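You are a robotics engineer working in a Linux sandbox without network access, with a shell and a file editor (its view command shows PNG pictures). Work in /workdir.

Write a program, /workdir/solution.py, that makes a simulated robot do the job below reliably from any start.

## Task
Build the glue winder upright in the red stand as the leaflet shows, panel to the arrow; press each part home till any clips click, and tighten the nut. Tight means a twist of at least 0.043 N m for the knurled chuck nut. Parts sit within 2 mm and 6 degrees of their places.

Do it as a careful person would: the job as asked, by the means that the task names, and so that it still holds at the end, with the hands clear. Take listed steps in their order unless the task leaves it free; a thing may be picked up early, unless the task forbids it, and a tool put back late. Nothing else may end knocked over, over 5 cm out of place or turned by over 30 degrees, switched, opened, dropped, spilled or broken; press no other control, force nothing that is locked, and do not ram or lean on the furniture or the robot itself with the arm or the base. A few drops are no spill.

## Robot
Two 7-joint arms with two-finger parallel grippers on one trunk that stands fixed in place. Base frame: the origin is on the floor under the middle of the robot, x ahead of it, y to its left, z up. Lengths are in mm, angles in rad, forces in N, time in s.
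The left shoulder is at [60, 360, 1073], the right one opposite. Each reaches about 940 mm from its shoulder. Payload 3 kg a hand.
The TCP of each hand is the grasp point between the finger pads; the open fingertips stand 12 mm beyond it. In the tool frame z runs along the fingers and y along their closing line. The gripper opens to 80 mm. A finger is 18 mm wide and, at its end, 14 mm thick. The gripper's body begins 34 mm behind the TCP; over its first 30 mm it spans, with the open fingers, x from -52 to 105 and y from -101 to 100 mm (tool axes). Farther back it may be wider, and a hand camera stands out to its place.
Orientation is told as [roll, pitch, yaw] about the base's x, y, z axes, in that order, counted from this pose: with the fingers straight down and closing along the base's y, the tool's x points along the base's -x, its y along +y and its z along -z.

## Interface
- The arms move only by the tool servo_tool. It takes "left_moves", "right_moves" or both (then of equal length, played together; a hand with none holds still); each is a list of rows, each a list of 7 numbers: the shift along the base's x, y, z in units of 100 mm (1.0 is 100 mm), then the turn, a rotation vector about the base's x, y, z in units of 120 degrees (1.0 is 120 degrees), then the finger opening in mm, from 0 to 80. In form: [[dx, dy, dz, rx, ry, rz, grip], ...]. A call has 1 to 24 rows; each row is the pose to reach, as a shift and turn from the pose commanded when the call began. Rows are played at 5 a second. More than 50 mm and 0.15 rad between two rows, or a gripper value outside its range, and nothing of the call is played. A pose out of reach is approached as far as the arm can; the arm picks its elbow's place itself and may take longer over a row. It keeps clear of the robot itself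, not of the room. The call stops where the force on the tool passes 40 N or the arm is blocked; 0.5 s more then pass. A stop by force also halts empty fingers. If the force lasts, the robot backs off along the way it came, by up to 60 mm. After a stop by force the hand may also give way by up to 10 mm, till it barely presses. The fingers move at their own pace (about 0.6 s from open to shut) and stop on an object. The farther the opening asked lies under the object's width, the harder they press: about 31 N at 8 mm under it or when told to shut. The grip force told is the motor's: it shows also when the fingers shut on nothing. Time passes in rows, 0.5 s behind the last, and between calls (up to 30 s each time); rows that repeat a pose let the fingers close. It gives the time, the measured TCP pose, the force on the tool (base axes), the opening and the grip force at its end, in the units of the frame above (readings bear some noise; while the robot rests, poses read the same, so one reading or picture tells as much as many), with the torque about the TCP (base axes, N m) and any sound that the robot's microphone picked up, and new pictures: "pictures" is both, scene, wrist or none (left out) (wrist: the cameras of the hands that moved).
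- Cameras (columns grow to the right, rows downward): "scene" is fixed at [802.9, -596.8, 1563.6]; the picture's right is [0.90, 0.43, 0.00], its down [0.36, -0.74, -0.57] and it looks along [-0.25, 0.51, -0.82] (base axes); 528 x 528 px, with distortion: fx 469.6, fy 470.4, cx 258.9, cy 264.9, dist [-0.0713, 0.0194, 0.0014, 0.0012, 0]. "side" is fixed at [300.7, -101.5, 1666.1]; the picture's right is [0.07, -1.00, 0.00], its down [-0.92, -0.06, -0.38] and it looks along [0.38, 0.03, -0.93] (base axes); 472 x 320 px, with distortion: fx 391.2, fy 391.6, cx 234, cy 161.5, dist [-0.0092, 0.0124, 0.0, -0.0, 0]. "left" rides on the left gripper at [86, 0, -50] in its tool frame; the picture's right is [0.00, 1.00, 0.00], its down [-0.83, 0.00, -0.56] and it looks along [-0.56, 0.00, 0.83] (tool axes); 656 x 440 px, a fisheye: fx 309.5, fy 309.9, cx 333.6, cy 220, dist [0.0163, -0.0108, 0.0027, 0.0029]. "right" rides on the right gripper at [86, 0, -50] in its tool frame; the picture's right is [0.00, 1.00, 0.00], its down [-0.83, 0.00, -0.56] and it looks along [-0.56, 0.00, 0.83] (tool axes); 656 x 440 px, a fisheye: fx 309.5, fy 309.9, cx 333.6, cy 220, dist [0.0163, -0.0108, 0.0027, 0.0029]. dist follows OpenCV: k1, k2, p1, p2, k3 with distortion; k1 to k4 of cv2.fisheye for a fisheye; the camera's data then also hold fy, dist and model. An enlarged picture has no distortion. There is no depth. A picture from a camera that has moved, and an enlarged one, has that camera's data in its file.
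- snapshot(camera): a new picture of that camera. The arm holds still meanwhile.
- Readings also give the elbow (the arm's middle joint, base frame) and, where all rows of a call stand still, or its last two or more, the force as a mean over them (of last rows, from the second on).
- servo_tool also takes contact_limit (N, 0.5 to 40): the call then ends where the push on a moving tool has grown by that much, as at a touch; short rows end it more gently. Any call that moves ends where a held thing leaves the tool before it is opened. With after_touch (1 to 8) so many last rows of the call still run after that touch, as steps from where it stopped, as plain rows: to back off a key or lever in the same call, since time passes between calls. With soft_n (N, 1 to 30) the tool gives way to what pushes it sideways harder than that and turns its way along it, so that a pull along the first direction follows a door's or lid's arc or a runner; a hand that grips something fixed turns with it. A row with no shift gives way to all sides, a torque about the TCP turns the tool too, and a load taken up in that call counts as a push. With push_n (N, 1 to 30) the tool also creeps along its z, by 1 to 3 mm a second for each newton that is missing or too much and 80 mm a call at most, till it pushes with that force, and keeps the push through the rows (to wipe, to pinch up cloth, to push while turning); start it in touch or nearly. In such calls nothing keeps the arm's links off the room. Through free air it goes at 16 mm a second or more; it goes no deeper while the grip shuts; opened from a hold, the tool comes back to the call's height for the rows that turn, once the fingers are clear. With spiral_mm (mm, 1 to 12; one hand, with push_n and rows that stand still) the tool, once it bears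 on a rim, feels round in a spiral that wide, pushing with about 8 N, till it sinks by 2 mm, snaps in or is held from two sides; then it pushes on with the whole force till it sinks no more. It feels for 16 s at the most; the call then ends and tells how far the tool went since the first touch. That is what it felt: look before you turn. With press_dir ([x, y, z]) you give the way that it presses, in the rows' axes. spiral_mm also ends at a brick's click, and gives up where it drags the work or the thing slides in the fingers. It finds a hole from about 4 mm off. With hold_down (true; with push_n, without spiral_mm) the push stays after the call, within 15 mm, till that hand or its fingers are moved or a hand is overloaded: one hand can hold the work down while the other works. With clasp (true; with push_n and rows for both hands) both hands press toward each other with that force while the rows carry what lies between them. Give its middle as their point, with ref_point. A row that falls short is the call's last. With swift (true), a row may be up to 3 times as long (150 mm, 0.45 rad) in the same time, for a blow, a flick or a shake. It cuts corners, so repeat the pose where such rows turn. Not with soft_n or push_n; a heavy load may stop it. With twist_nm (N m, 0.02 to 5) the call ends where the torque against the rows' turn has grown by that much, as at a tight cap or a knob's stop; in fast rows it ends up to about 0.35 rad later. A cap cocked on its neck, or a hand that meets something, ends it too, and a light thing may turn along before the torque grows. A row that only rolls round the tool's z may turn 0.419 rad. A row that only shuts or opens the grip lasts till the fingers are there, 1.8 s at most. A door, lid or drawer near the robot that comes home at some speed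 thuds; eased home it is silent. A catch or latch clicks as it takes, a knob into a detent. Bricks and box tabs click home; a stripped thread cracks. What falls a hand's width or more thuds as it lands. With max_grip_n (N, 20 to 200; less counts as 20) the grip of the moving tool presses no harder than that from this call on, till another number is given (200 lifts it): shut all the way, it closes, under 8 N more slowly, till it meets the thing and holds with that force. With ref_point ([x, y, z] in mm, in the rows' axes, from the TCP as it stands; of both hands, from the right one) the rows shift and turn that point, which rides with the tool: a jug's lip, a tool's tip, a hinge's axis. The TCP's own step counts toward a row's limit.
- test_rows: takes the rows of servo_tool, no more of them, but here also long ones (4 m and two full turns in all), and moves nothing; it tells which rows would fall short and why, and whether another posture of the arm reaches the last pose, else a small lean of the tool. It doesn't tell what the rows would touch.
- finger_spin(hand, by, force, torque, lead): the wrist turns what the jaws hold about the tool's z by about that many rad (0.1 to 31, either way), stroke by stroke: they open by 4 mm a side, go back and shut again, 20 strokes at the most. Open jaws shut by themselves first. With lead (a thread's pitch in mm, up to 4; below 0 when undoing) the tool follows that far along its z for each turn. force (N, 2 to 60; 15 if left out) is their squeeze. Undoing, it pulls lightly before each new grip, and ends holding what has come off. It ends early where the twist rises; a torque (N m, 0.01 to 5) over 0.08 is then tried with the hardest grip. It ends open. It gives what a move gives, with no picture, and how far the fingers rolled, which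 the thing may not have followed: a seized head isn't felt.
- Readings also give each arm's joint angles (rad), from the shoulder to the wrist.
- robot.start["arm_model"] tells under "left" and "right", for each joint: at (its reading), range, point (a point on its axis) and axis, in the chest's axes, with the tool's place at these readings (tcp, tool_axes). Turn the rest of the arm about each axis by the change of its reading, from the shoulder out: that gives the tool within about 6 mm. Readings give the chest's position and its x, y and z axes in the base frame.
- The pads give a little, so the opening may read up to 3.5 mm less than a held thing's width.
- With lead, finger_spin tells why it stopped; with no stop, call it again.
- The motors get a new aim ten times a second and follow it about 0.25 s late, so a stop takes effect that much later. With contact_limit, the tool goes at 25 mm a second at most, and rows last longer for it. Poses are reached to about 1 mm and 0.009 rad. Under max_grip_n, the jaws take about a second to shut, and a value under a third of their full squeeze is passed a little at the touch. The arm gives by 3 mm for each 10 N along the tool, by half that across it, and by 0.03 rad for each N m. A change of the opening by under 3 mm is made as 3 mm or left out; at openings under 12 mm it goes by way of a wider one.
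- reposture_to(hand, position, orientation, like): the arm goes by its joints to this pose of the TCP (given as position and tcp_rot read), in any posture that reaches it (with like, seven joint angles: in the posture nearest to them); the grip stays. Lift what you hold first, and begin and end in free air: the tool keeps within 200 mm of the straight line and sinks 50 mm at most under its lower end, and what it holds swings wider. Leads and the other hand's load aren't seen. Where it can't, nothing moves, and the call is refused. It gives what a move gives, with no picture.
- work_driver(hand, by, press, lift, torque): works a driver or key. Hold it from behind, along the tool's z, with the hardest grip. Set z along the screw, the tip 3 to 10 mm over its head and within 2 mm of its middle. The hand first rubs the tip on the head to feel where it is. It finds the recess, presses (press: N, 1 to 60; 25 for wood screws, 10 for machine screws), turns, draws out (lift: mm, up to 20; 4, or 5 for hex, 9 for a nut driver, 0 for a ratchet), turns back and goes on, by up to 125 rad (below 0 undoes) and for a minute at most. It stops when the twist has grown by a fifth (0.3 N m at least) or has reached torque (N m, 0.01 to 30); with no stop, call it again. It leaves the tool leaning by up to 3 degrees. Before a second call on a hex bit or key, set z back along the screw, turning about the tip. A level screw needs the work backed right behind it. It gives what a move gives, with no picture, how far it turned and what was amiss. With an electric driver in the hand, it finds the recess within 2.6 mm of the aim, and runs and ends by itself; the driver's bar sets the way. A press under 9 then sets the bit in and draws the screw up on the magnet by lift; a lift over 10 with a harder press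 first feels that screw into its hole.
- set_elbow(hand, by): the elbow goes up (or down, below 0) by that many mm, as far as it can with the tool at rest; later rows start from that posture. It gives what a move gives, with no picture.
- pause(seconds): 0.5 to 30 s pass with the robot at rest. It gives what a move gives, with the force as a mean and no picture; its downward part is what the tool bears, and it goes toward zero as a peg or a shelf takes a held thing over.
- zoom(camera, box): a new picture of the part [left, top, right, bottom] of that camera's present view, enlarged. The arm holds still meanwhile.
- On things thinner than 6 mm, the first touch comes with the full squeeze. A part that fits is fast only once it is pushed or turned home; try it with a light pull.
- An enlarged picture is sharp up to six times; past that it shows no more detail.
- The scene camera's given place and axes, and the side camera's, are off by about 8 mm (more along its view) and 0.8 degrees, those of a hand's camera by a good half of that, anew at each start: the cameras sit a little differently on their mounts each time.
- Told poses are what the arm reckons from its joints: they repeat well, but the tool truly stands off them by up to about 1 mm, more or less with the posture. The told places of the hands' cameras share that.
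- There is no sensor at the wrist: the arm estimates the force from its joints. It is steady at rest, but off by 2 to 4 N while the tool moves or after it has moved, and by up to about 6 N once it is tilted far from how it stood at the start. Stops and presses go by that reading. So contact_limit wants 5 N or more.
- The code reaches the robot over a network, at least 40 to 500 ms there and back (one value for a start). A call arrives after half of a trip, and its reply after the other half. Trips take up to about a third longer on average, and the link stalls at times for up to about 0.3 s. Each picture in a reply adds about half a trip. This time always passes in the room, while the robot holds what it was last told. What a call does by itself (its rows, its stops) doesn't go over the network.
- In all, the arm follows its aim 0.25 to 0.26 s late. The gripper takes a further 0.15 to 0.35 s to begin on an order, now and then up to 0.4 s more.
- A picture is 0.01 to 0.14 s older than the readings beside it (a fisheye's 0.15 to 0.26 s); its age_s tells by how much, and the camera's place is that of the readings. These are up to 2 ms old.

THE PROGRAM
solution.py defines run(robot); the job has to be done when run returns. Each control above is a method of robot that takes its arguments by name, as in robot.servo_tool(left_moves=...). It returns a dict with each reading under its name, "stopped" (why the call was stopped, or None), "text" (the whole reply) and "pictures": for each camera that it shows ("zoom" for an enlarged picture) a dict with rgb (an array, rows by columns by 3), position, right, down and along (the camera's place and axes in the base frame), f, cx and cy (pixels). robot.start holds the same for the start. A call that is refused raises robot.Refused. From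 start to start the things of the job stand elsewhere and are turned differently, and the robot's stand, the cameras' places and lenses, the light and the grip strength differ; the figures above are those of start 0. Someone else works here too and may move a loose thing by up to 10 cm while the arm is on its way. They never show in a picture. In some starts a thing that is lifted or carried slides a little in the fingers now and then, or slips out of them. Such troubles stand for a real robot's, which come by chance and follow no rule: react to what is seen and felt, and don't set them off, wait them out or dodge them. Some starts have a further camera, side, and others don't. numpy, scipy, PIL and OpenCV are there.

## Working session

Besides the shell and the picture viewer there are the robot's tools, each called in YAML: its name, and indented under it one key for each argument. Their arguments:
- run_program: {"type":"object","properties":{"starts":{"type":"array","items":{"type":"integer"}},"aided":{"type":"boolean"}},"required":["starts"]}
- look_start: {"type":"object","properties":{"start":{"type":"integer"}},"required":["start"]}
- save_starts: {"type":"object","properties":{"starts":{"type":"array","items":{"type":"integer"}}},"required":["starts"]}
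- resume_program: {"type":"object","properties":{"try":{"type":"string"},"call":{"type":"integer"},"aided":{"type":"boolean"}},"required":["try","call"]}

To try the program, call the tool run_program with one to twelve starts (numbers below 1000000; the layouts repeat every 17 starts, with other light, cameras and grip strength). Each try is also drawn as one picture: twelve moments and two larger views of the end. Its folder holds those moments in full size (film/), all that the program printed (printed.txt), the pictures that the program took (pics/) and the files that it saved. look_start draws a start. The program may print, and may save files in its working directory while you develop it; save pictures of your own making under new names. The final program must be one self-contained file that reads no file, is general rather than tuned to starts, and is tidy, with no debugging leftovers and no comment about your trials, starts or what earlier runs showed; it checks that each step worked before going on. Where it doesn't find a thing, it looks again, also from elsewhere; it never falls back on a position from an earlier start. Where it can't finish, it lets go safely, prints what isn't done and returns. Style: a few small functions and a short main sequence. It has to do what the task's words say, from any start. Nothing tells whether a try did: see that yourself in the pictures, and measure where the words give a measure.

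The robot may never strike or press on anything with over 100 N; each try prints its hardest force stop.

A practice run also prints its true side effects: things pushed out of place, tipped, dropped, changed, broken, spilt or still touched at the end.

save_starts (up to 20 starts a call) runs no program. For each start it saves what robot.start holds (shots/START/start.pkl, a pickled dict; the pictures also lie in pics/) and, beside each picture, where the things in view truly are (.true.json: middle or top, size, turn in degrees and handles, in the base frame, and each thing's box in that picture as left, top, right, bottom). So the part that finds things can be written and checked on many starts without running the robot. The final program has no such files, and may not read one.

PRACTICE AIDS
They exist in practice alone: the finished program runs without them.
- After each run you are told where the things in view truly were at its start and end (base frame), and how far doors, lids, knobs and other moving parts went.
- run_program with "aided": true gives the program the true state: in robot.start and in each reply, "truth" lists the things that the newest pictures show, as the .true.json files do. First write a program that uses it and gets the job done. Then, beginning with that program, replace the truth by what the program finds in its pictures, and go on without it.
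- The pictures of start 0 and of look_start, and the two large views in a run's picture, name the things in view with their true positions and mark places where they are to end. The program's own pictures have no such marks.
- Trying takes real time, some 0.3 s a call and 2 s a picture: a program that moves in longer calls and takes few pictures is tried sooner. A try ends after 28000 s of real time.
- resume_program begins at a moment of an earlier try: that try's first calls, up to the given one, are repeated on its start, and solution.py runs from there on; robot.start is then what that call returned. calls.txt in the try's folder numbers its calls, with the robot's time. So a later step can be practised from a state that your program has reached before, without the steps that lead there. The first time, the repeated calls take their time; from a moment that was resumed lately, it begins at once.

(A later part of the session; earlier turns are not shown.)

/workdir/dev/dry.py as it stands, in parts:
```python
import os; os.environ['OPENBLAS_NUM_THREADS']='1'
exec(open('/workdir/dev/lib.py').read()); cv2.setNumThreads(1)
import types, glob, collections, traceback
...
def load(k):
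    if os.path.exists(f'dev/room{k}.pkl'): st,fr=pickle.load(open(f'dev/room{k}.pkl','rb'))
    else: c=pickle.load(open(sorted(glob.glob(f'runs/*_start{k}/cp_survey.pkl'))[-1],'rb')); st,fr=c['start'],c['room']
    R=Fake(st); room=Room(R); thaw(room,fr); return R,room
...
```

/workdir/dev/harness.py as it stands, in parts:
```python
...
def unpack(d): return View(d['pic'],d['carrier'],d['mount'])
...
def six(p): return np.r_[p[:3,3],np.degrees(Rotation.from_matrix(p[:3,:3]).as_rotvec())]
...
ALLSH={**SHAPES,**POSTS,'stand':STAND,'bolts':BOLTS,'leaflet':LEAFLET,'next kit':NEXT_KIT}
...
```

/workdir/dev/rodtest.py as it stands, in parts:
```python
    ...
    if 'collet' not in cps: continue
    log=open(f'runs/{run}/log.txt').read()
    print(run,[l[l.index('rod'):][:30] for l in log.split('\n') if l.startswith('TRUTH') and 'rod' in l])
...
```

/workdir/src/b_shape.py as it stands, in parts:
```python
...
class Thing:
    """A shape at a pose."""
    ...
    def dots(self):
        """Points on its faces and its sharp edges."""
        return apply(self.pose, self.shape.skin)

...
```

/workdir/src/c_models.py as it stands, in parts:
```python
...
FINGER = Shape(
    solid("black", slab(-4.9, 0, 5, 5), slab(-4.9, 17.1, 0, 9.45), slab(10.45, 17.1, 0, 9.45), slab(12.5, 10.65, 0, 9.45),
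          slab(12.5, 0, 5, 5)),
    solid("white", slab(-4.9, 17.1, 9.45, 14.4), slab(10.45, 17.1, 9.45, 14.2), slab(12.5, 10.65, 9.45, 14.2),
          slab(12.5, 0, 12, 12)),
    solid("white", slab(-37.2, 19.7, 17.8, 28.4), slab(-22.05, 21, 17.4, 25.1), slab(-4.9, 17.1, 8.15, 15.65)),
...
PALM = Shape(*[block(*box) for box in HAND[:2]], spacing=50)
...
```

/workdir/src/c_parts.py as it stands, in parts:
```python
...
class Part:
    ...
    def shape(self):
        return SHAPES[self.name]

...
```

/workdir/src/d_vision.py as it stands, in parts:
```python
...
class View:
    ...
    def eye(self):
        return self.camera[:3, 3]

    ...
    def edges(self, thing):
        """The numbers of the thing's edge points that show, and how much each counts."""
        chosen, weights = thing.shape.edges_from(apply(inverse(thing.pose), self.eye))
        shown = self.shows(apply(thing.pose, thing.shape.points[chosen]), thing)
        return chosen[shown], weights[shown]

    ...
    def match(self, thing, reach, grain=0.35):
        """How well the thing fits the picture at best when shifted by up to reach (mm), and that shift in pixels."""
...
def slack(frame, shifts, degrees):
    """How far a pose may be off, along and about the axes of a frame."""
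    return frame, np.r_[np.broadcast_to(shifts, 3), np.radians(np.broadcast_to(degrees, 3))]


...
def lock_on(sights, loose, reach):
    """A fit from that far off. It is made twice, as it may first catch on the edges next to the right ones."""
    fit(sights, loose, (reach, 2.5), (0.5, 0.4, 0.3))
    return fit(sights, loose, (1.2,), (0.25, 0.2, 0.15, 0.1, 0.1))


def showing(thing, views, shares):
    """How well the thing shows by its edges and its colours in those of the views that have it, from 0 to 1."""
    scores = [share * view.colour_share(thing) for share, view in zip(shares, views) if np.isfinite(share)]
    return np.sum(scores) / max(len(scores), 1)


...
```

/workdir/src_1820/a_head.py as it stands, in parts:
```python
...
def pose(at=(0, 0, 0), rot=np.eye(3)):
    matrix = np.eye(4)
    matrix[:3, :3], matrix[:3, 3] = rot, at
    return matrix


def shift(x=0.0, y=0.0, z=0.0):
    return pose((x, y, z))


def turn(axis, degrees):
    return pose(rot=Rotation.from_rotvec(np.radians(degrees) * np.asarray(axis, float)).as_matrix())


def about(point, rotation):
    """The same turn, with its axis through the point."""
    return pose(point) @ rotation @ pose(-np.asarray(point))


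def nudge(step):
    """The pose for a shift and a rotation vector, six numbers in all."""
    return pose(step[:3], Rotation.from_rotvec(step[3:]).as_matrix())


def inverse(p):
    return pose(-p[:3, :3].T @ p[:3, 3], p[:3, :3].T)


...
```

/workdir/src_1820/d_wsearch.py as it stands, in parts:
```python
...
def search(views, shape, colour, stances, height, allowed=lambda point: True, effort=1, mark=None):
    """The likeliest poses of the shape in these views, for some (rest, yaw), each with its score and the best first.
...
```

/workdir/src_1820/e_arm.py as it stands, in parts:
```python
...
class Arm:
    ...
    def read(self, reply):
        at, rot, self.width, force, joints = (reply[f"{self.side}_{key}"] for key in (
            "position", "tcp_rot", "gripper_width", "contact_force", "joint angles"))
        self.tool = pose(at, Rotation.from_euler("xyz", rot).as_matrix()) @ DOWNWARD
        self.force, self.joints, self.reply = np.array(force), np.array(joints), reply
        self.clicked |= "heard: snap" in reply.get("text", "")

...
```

View /tmp/a.jpg

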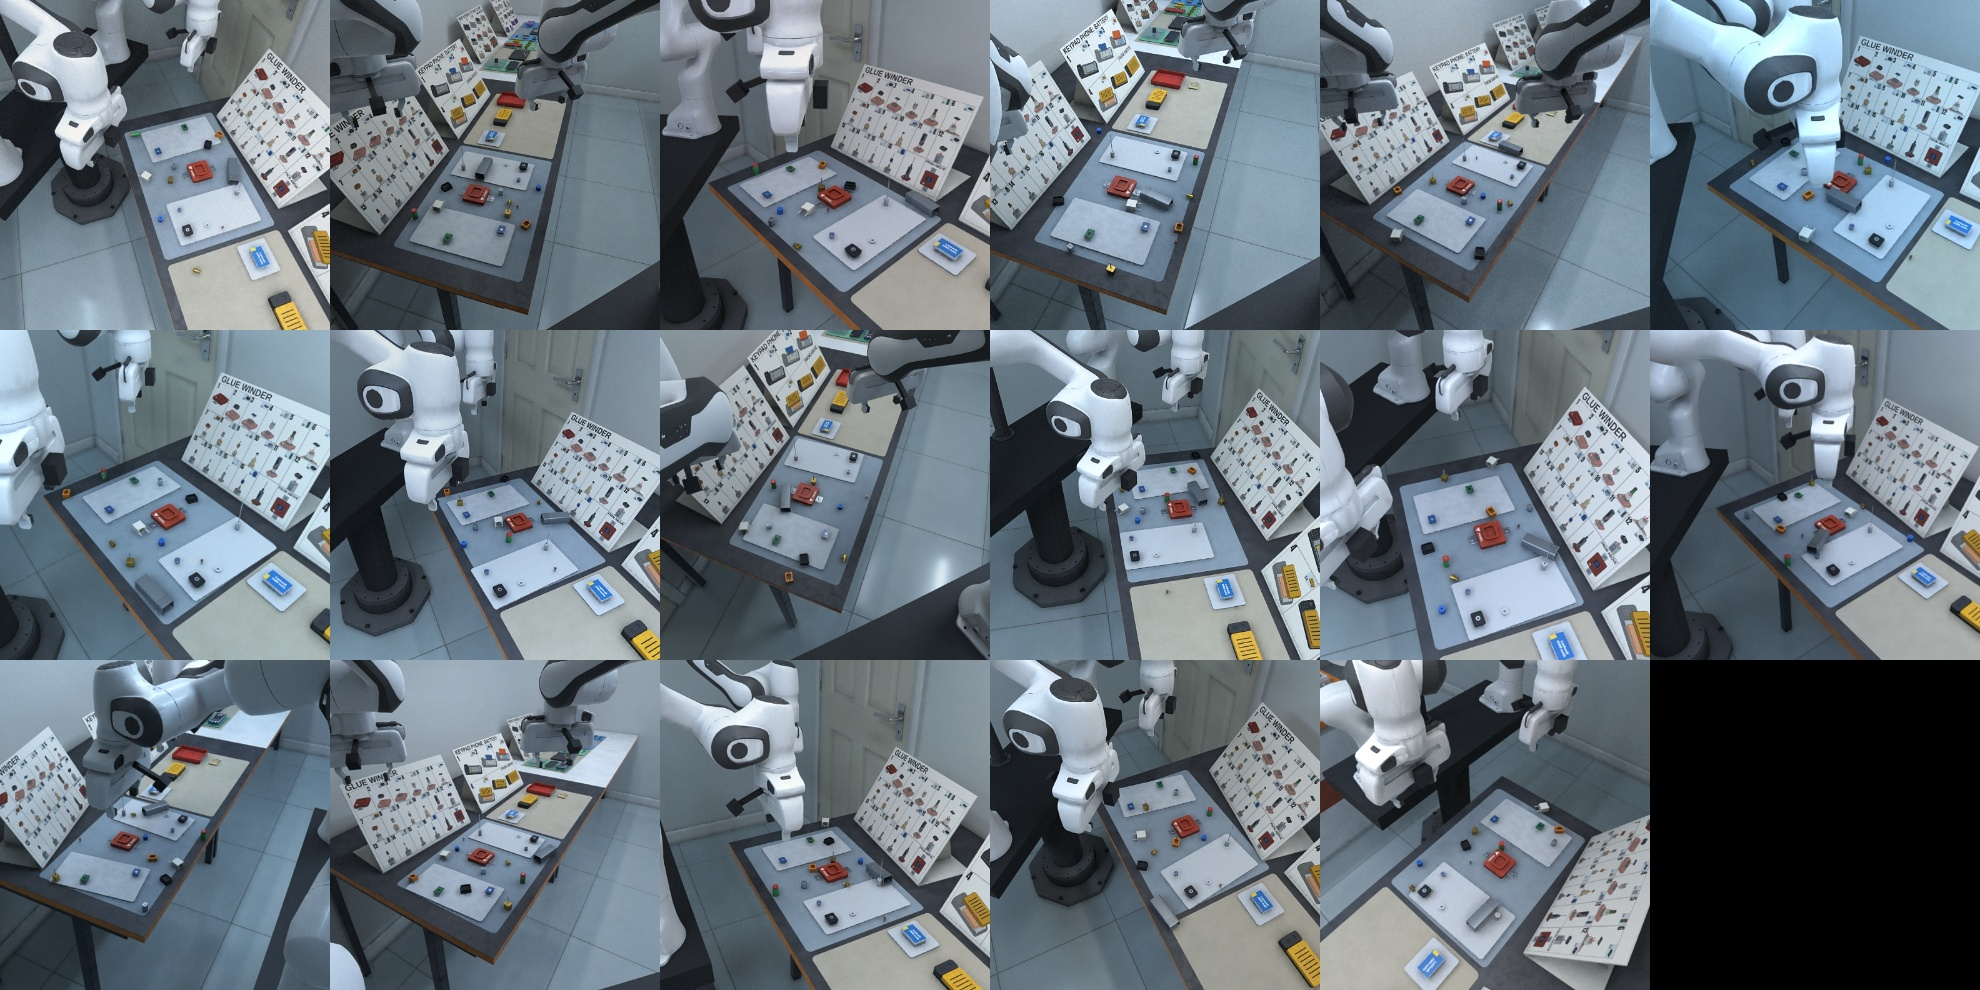

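```bash
cd /workdir; python3 - <<'E'
import re,glob,numpy as np
for f in sorted(glob.glob('runs/03[5-9]_*/log.txt')+glob.glob('runs/040_*/log.txt')):
    L=open(f).read().split('\n'); part='';n=0
    for i,l in enumerate(L):
        m=re.match(r'([a-z ]+) (left|right) (\S+) ',l)
        if m and not l.startswith(' '): part=m.group(1)+' '+m.group(3)
        m=re.match(r' sight (\d+) moved \[(.*?)\].*in stand \[(.*?)\].* (\S+)$',l)
        if m:
            v=np.array(m.group(2).split(),float); n+=1
            if np.hypot(*v[3:5])>6 and 'rod' not in part and n<70:
                nxt=[x for x in L[i+1:i+4] if 'peck' in x or 'SEATED' in x][:1]
                print(f[5:16],m.group(1),part,v.round(1),m.group(4),'|',nxt and nxt[0][:70])
E
```

```text
035_start35 689 nut 30/30 [ 0.2  0.3 -2.  -0.7  7.  -0. ] 0.39 | []
035_start35 816 nut 30/30 [ 0.8 -0.6  2.   1.  -7.  -0.1] 0.64 | []
038_start46 113 contact board 180/0 [-0.7 -0.1  0.8 -7.7  0.2  0.2] 0.44 | []
038_start46 337 bearing 30/0 [ 1.5 -1.8 -0.2  9.6  3.9  1. ] 0.38 | SEATED bearing [ 1.75  1.4  -0.07  4.45 10.68 91.59] 0.38 
038_start46 350 bearing 30/0 [-0.9  0.1  0.2 -8.5 -3.6  0. ] 0.48 | SEATED bearing [ 1.32  1.15 -0.88  0.63  1.11 91.9 ] 0.48 
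038_start48 177 contact board 0/0 [ 0.1  0.3  2.3 15.  -0.2 -0.3] 0.35 | []
039_start49 107 contact board 0/0 [ 0.4  0.2  0.9  8.1 -0.2  0.4] 0.30 | []
039_start50 134 contact board 0/15 [ 0.3 -0.1 -0.2 -1.1  7.4  0.1] 0.32 | SEATED contact board [ 0.44  0.12 -0.36 -1.14  7.47  0.1 ] 0.32 
039_start50 152 contact board 0/15 [-0.6  0.9  0.7  1.1 -7.1  0. ] 0.35 | SEATED contact board [ 0.34  0.38 -0.01  0.07  0.35  0.32] 0.35 
039_start50 589 nut 330/40 [-1.9 -0.1 -1.   0.4 11.2 -0.3] 0.41 |   peck rod [  0.35   0.23  74.12  -0.14   0.2  180.  ] h -4.38 [ 0.3 -
039_start50 596 nut 330/40 [  1.7   0.2   1.   -0.2 -10.7   1.2] 0.53 |   peck chuck body [  -0.33   -0.2    15.15   -0.09   -0.53 -178.94] h 
039_start51 127 contact board 180/0 [ 0.3 -0.1  1.3 -6.   0.3 -0.1] 0.36 | []
040_start58 121 contact board 180/0 [-0.2  0.2  0.8  7.5  0.4 -0.2] 0.24 | []
040_start58 211 control board 180/0 [-0.4  0.   0.9  6.4  0.1  0.4] 0.59 |   peck cell sleeve [  -0.12    0.28   38.97   -0.5     0.17 -179.83] h
040_start59 171 cell sleeve 90/60 [-0.  -3.4  1.7 -7.8  0.1 -0.1] 0.40 |   peck tail piece [  -0.02   -0.97   13.75    0.18   -0.04 -179.82] h 
040_start59 179 cell sleeve 90/60 [-0.   3.7 -2.   7.8 -0.   0.1] 0.59 |   peck tail piece [ -0.18   0.11  10.6    0.2    0.46 179.99] h -2.50 
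040_start59 232 control board 180/0 [ -0.1  -0.4   2.2 -11.9  -0.5   0. ] 0.52 |   peck cell sleeve [   0.31   -0.27   40.27    0.22   -0.58 -179.99] h
040_start61 101 contact board 180/0 [-0.4 -0.   0.6 -7.5  0.  -0.4] 0.19 | []
040_start66 108 contact board 0/0 [ 0.2  0.1  0.6 -6.4 -0.5  1. ] 0.31 | []
040_start66 138 cell sleeve 90/60 [-0.3 -3.4  1.  -7.6  0.7 -0.1] 0.43 |   peck tail piece [  0.39  -0.5   12.55  -0.08   0.04 179.77] h -0.55 
040_start66 146 cell sleeve 90/60 [ 0.4  3.6 -0.7  7.7 -0.8  0. ] 0.57 |   peck tail piece [  -0.27    0.17   10.49    0.25    0.1  -179.93] h 
040_start66 556 nut 330/40 [  6.   -0.1  -4.6   1.1 -20.3   0.1] 0.34 |   peck rod [ -0.22   0.06  74.65   0.01  -0.11 149.95] h -3.85 [ 1.   
040_start66 559 nut 330/40 [ -0.2  -2.8  -0.3 -12.2   0.   -0.1] 0.25 |   peck rod [ -0.22   0.06  74.65   0.01  -0.11 149.95] h -3.85 [ 1.   
040_start66 570 nut 330/40 [ 3.2  0.4 -0.8  9.   0.4 -0.6] 0.17 |   peck chuck body [  0.62   0.49  21.39  -0.45  -0.27 149.13] h 2.69 [
040_start66 591 nut 330/40 [ 1.2  2.3  3.3 19.7  2.7  1. ] 0.45 | SEATED nut [ 1.02  1.35  0.43 19.44  2.74  0.57] 0.50 
040_start66 603 nut 330/40 [ 0.9  1.2 -0.2 20.   3.3 -2. ] 0.53 | SEATED nut [ 1.01  1.56  0.5  19.89  3.78 -4.82] 0.55 
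040_start66 615 nut 330/40 [ 1.2  2.   1.2 19.9  3.1 -1.4] 0.52 | SEATED nut [ 1.    1.64  0.44 19.8   3.63 -4.42] 0.55 
040_start66 627 nut 330/40 [ 1.2  1.8  0.  20.   3.1 -1.5] 0.53 | SEATED nut [ 0.97  1.62  0.48 19.85  3.52 -4.6 ] 0.55 
040_start66 639 nut 330/40 [ 0.8  1.8  0.2 20.   2.8 -0.6] 0.52 | SEATED nut [ 1.    1.58  0.4  19.61  2.64 -0.58] 0.52 
```

```bash
cd /workdir; cat dev/lib.py; cat > dev/leans.py <<'E'
import os; os.environ['OPENBLAS_NUM_THREADS']='1'
exec(open('/workdir/dev/lib.py').read()); cv2.setNumThreads(1)
import re,glob
CASES=[('035_start35',689),('035_start35',816),('038_start46',113),('038_start46',337),('038_start46',350),('038_start48',177),('039_start49',107),('039_start50',134),('039_start50',589),('039_start50',596),('039_start51',127),('040_start58',121),('040_start58',211),('040_start59',171),('040_start59',179),('040_start59',232),('040_start61',101),('040_start66',108),('040_start66',138),('040_start66',146),('040_start66',556),('040_start66',591)]
for run,n in CASES:
    l=[l for l in open(f'runs/{run}/log.txt') if l.startswith(f' sight {n} ')][0]
    v=np.array(re.search(r'moved \[(.*?)\]',l).group(1).split(),float)
    d=pickle.load(open(f'runs/{run}/d{n:03d}_s.pkl','rb'))
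    things=[Thing(ALLSH[a],p) for a,p in d['things']]; views=[unpack(x) for x in d['views']]
    hands=[t for tool,w in d['arms'] for t in (*[Thing(FINGER,tool@turn(Z,s)@shift(y=w/2)) for s in (0,180)],Thing(PALM,tool))]
    for x in views: x.screens=hands+things
    th=things[0]; at=th.pose@inverse(nudge(np.r_[v[:3],np.radians(v[3:])])); out=[]
    for ch in [np.eye(4)]+[turn(axis, g / max(th.shape.radius, 15)) for g in (150, -150, 300, -300) for axis in (X, Y)]:
        t=Thing(th.shape, at @ about(th.shape.dots.mean(axis=0) * Z, ch))
        sh=lock_on([(x,t) for x in views],{t:slack(pose(t.middle),2,3)},5)
        sc,ln=showing(t,views,sh),sum(x.edges(t)[1].sum() for x in views)
        out.append((sc,ln,six(inverse(at)@t.pose)[3:5].round(),np.round(sh,2)))
    best=sorted(out[1:],key=lambda o:-(o[0]-.15)*o[1])[:2]
    print(run,n,d['things'][0][0],v[3:5].round(),' | '.join('%.2f %.0f %s %s'%o for o in [out[0]]+best),flush=True)
E
timeout 500 python3 dev/leans.py
```

```text
import glob
for f in sorted(glob.glob('/workdir/src/[a-x]_*.py'))+['/workdir/dev/harness.py']: exec(compile(open(f).read(),f,'exec'))
035_start35 689 nut [-1.  7.] 0.31 114 [-2.  0.] [0.25 0.38] | 0.37 112 [-0.  7.] [0.45 0.32] | 0.33 121 [ 7. -1.] [0.18 0.49]
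035_start35 816 nut [ 1. -7.] 0.65 205 [ 1. -7.] [0.7 0.6] | 0.65 206 [ 1. -7.] [0.71 0.59] | 0.40 206 [ 5. -6.] [0.3  0.51]
038_start46 113 contact board [-8.  0.] 0.19 124 [-1. -0.] [0.32 0.21] | 0.44 128 [-8.  0.] [0.63 0.69] | 0.17 137 [-1. 19.] [0.37 0.22]
038_start46 337 bearing [10.  4.] 0.29 161 [4. 2.] [0.42 0.31] | 0.34 160 [10.  3.] [0.47 0.38] | 0.23 157 [1. 8.] [0.33 0.27]
038_start46 350 bearing [-9. -4.] 0.25 122 [-3. -1.] [0.28 0.34] | 0.49 122 [-9. -3.] [0.53 0.59] | 0.28 121 [-14.  -3.] [0.32 0.37]
038_start48 177 contact board [15. -0.] 0.12 121 [-0.  1.] [0.28 0.16] | 0.35 143 [15. -0.] [0.61 0.63] | 0.28 150 [13. -0.] [0.51 0.48]
039_start49 107 contact board [ 8. -0.] 0.14 131 [ 2. -1.] [0.34 0.17] | 0.30 135 [ 8. -0.] [0.58 0.61] | 0.11 149 [18. -0.] [0.26 0.19]
039_start50 134 contact board [-1.  7.] 0.28 119 [-1.  0.] [0.36 0.49] | 0.31 107 [-1.  7.] [0.55 0.27] | 0.23 125 [ 1. 19.] [0.44 0.17]
039_start50 589 nut [ 0. 11.] 0.36 94 [1. 1.] [0.54 0.25] | 0.40 102 [ 0. 11.] [0.35 0.62] | 0.34 101 [-1. 18.] [0.27 0.53]
039_start50 596 nut [ -0. -11.] 0.35 122 [-1. -4.] [0.32 0.48] | 0.54 108 [ -0. -11.] [0.53 0.61] | 0.33 125 [  2. -16.] [0.3  0.41]
039_start51 127 contact board [-6.  0.] 0.36 123 [-6.  0.] [0.67 0.68] | 0.36 123 [-6.  0.] [0.67 0.68] | 0.15 123 [ -4. -10.] [0.28 0.31]
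040_start58 121 contact board [7. 0.] 0.08 121 [2. 0.] [0.22 0.27] | 0.24 122 [7. 0.] [0.69 0.67] | 0.09 131 [-1.  7.] [0.27 0.23]
040_start58 211 control board [6. 0.] 0.59 187 [6. 0.] [0.72 0.62] | 0.59 187 [6. 0.] [0.72 0.62] | 0.19 187 [-1.  8.] [0.28 0.18]
040_start59 171 cell sleeve [-8.  0.] 0.22 209 [-0.  0.] [0.44 0.  ] | 0.24 258 [-7.  0.] [0.24  nan] | 0.21 242 [4. 0.] [0.44 0.  ]
040_start59 179 cell sleeve [ 8. -0.] 0.23 309 [ 0. -0.] [0.38 0.08] | 0.58 248 [ 8. -0.] [0.47 0.7 ] | 0.28 314 [ 0. -5.] [0.35 0.21]
040_start59 232 control board [-12.  -0.] 0.20 189 [-1. -0.] [0.3  0.17] | 0.52 206 [-12.  -0.] [0.64 0.59] | 0.52 206 [-12.  -0.] [0.64 0.57]
040_start61 101 contact board [-8.  0.] 0.10 137 [-3.  0.] [0.32 0.2 ] | 0.19 141 [-8.  0.] [0.55 0.57] | 0.07 146 [-18.   0.] [0.21 0.12]
040_start66 108 contact board [-6. -0.] 0.28 161 [-6. -1.] [0.59 0.54] | 0.30 165 [-7. -0.] [0.62 0.61] | 0.12 127 [-1. 10.] [0.29 0.18]
040_start66 138 cell sleeve [-8.  1.] 0.23 196 [ 0. -0.] [0.46 0.  ] | 0.41 247 [-8.  0.] [0.42  nan] | 0.40 224 [ 6. -0.] [0.41  nan]
040_start66 146 cell sleeve [ 8. -1.] 0.24 307 [-1.  0.] [0.39 0.1 ] | 0.56 243 [ 8. -1.] [0.51 0.61] | 0.29 303 [-1. -6.] [0.36 0.23]
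040_start66 556 nut [  1. -20.] 0.27 139 [1. 1.] [0.38 0.2 ] | 0.34 178 [ -0. -20.] [0.55 0.17] | 0.27 132 [-0.  9.] [0.23 0.38]
040_start66 591 nut [20.  3.] 0.14 209 [ 2. -0.] [0.12 0.21] | 0.47 212 [20.  3.] [0.57 0.37] | 0.31 210 [13.  2.] [0.41 0.29]
```

```bash
cd /workdir; python3 - <<'E'
import cv2,numpy as np
fs=['runs/040_start66/d138_s.jpg','runs/040_start66/d146_s.jpg','runs/040_start66/d556_s.jpg','runs/039_start50/d589_s.jpg']
ims=[cv2.resize(cv2.imread(f),(960,480)) for f in fs]
cv2.imwrite('/tmp/a.jpg',np.vstack([np.hstack(ims[:2]),np.hstack(ims[2:])]))
E
sed -n 48,66p runs/040_start66/log.txt | cut -c1-250
```

```text
    home_in [ 0.09 -0.25  1.85] [ 1.3 -1.5 -0.9] None
    home_in [ 0.09 -0.35 -0.25] [-2.  -0.2  0.5] None
  width 24.6 of 25.0 38.4
 sight 135 moved [-0.23 -0.12  0.09  0.02  0.54  0.24] build [0.5  0.84 0.67] in stand [   0.69   -0.6    44.3     1.25    0.   -179.21] last [ 0.21  0.08 21.26  0.4   0.36  1.01] 0.37
 sight 138 moved [-0.33 -3.45  1.03 -7.63  0.74 -0.09] build [-0.14 -0.23  0.07] in stand [   0.69    3.49   31.17    0.68   12.16 -179.48] last [ 0.28  0.07 21.26  0.4   0.36  1.01] 0.43
  peck tail piece [  0.39  -0.5   12.55  -0.08   0.04 179.77] h -0.55 [-2.5 -2.2  3.7]
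  peck tail piece [  0.46  -0.79  12.12  -0.34   0.59 179.77] h -0.98 [-1.3 -2.5  3.1]
  peck tail piece [   0.62   -0.57   12.67    0.09    0.23 -179.71] h -0.43 [-1.7 -1.9  3.9]
 sight 146 moved [ 0.36  3.61 -0.66  7.7  -0.79  0.04] build [ 0.02 -0.46 -0.02] in stand [  -0.09   -3.85   29.38   -1.28  -11.74 -179.09] last [ 0.27 -0.05 21.26  0.38  0.36  1.06] 0.57
  peck tail piece [  -0.27    0.17   10.49    0.25    0.1  -179.93] h -2.61 [-0.5 -4.9 -0.2]
   press from 0.99
   press gone [ 0.1 -0.2 -0.3] lag [-0.04 -0.85  2.54] [-0.4  0.5  5.3] 24.6 0.3
   press gone [ 0.1 -0.2 -0.4] lag [ 0.48 -1.38  4.94] [-0.8 -0.8  9.4] 24.6 0.3
   press gone [-0.2 -0.2 -0.5] lag [ 0.75 -1.72  7.34] [-0.6 -0.1 13.2] 24.6 0.4
   # 151 servo_tool heard: snap
   press gone [-0.5 -0.3 -1.5] lag [ 0.79 -2.26  8.84] [ 0.3  0.1 20.9] 24.6 0.4
 sight 156 moved [-0.24 -0.26  0.28  0.22 -0.38  0.15] build [-0.03  0.15  0.19] in stand [  -0.21   -0.3    23.66    0.04    0.16 -179.88] last [ 0.28 -0.04 21.26  0.38  0.36  1.06] 0.39
SEATED cell sleeve [  -0.17   -0.04   -0.03   -0.43    0.05 -179.68] 0.39 CLICKED
TRUTH tail [-0.4 -1.  20.4]/0 cont [-0.4 -1.  22.4]/0 cell [-0.4 -1.1 44.4]/0
```

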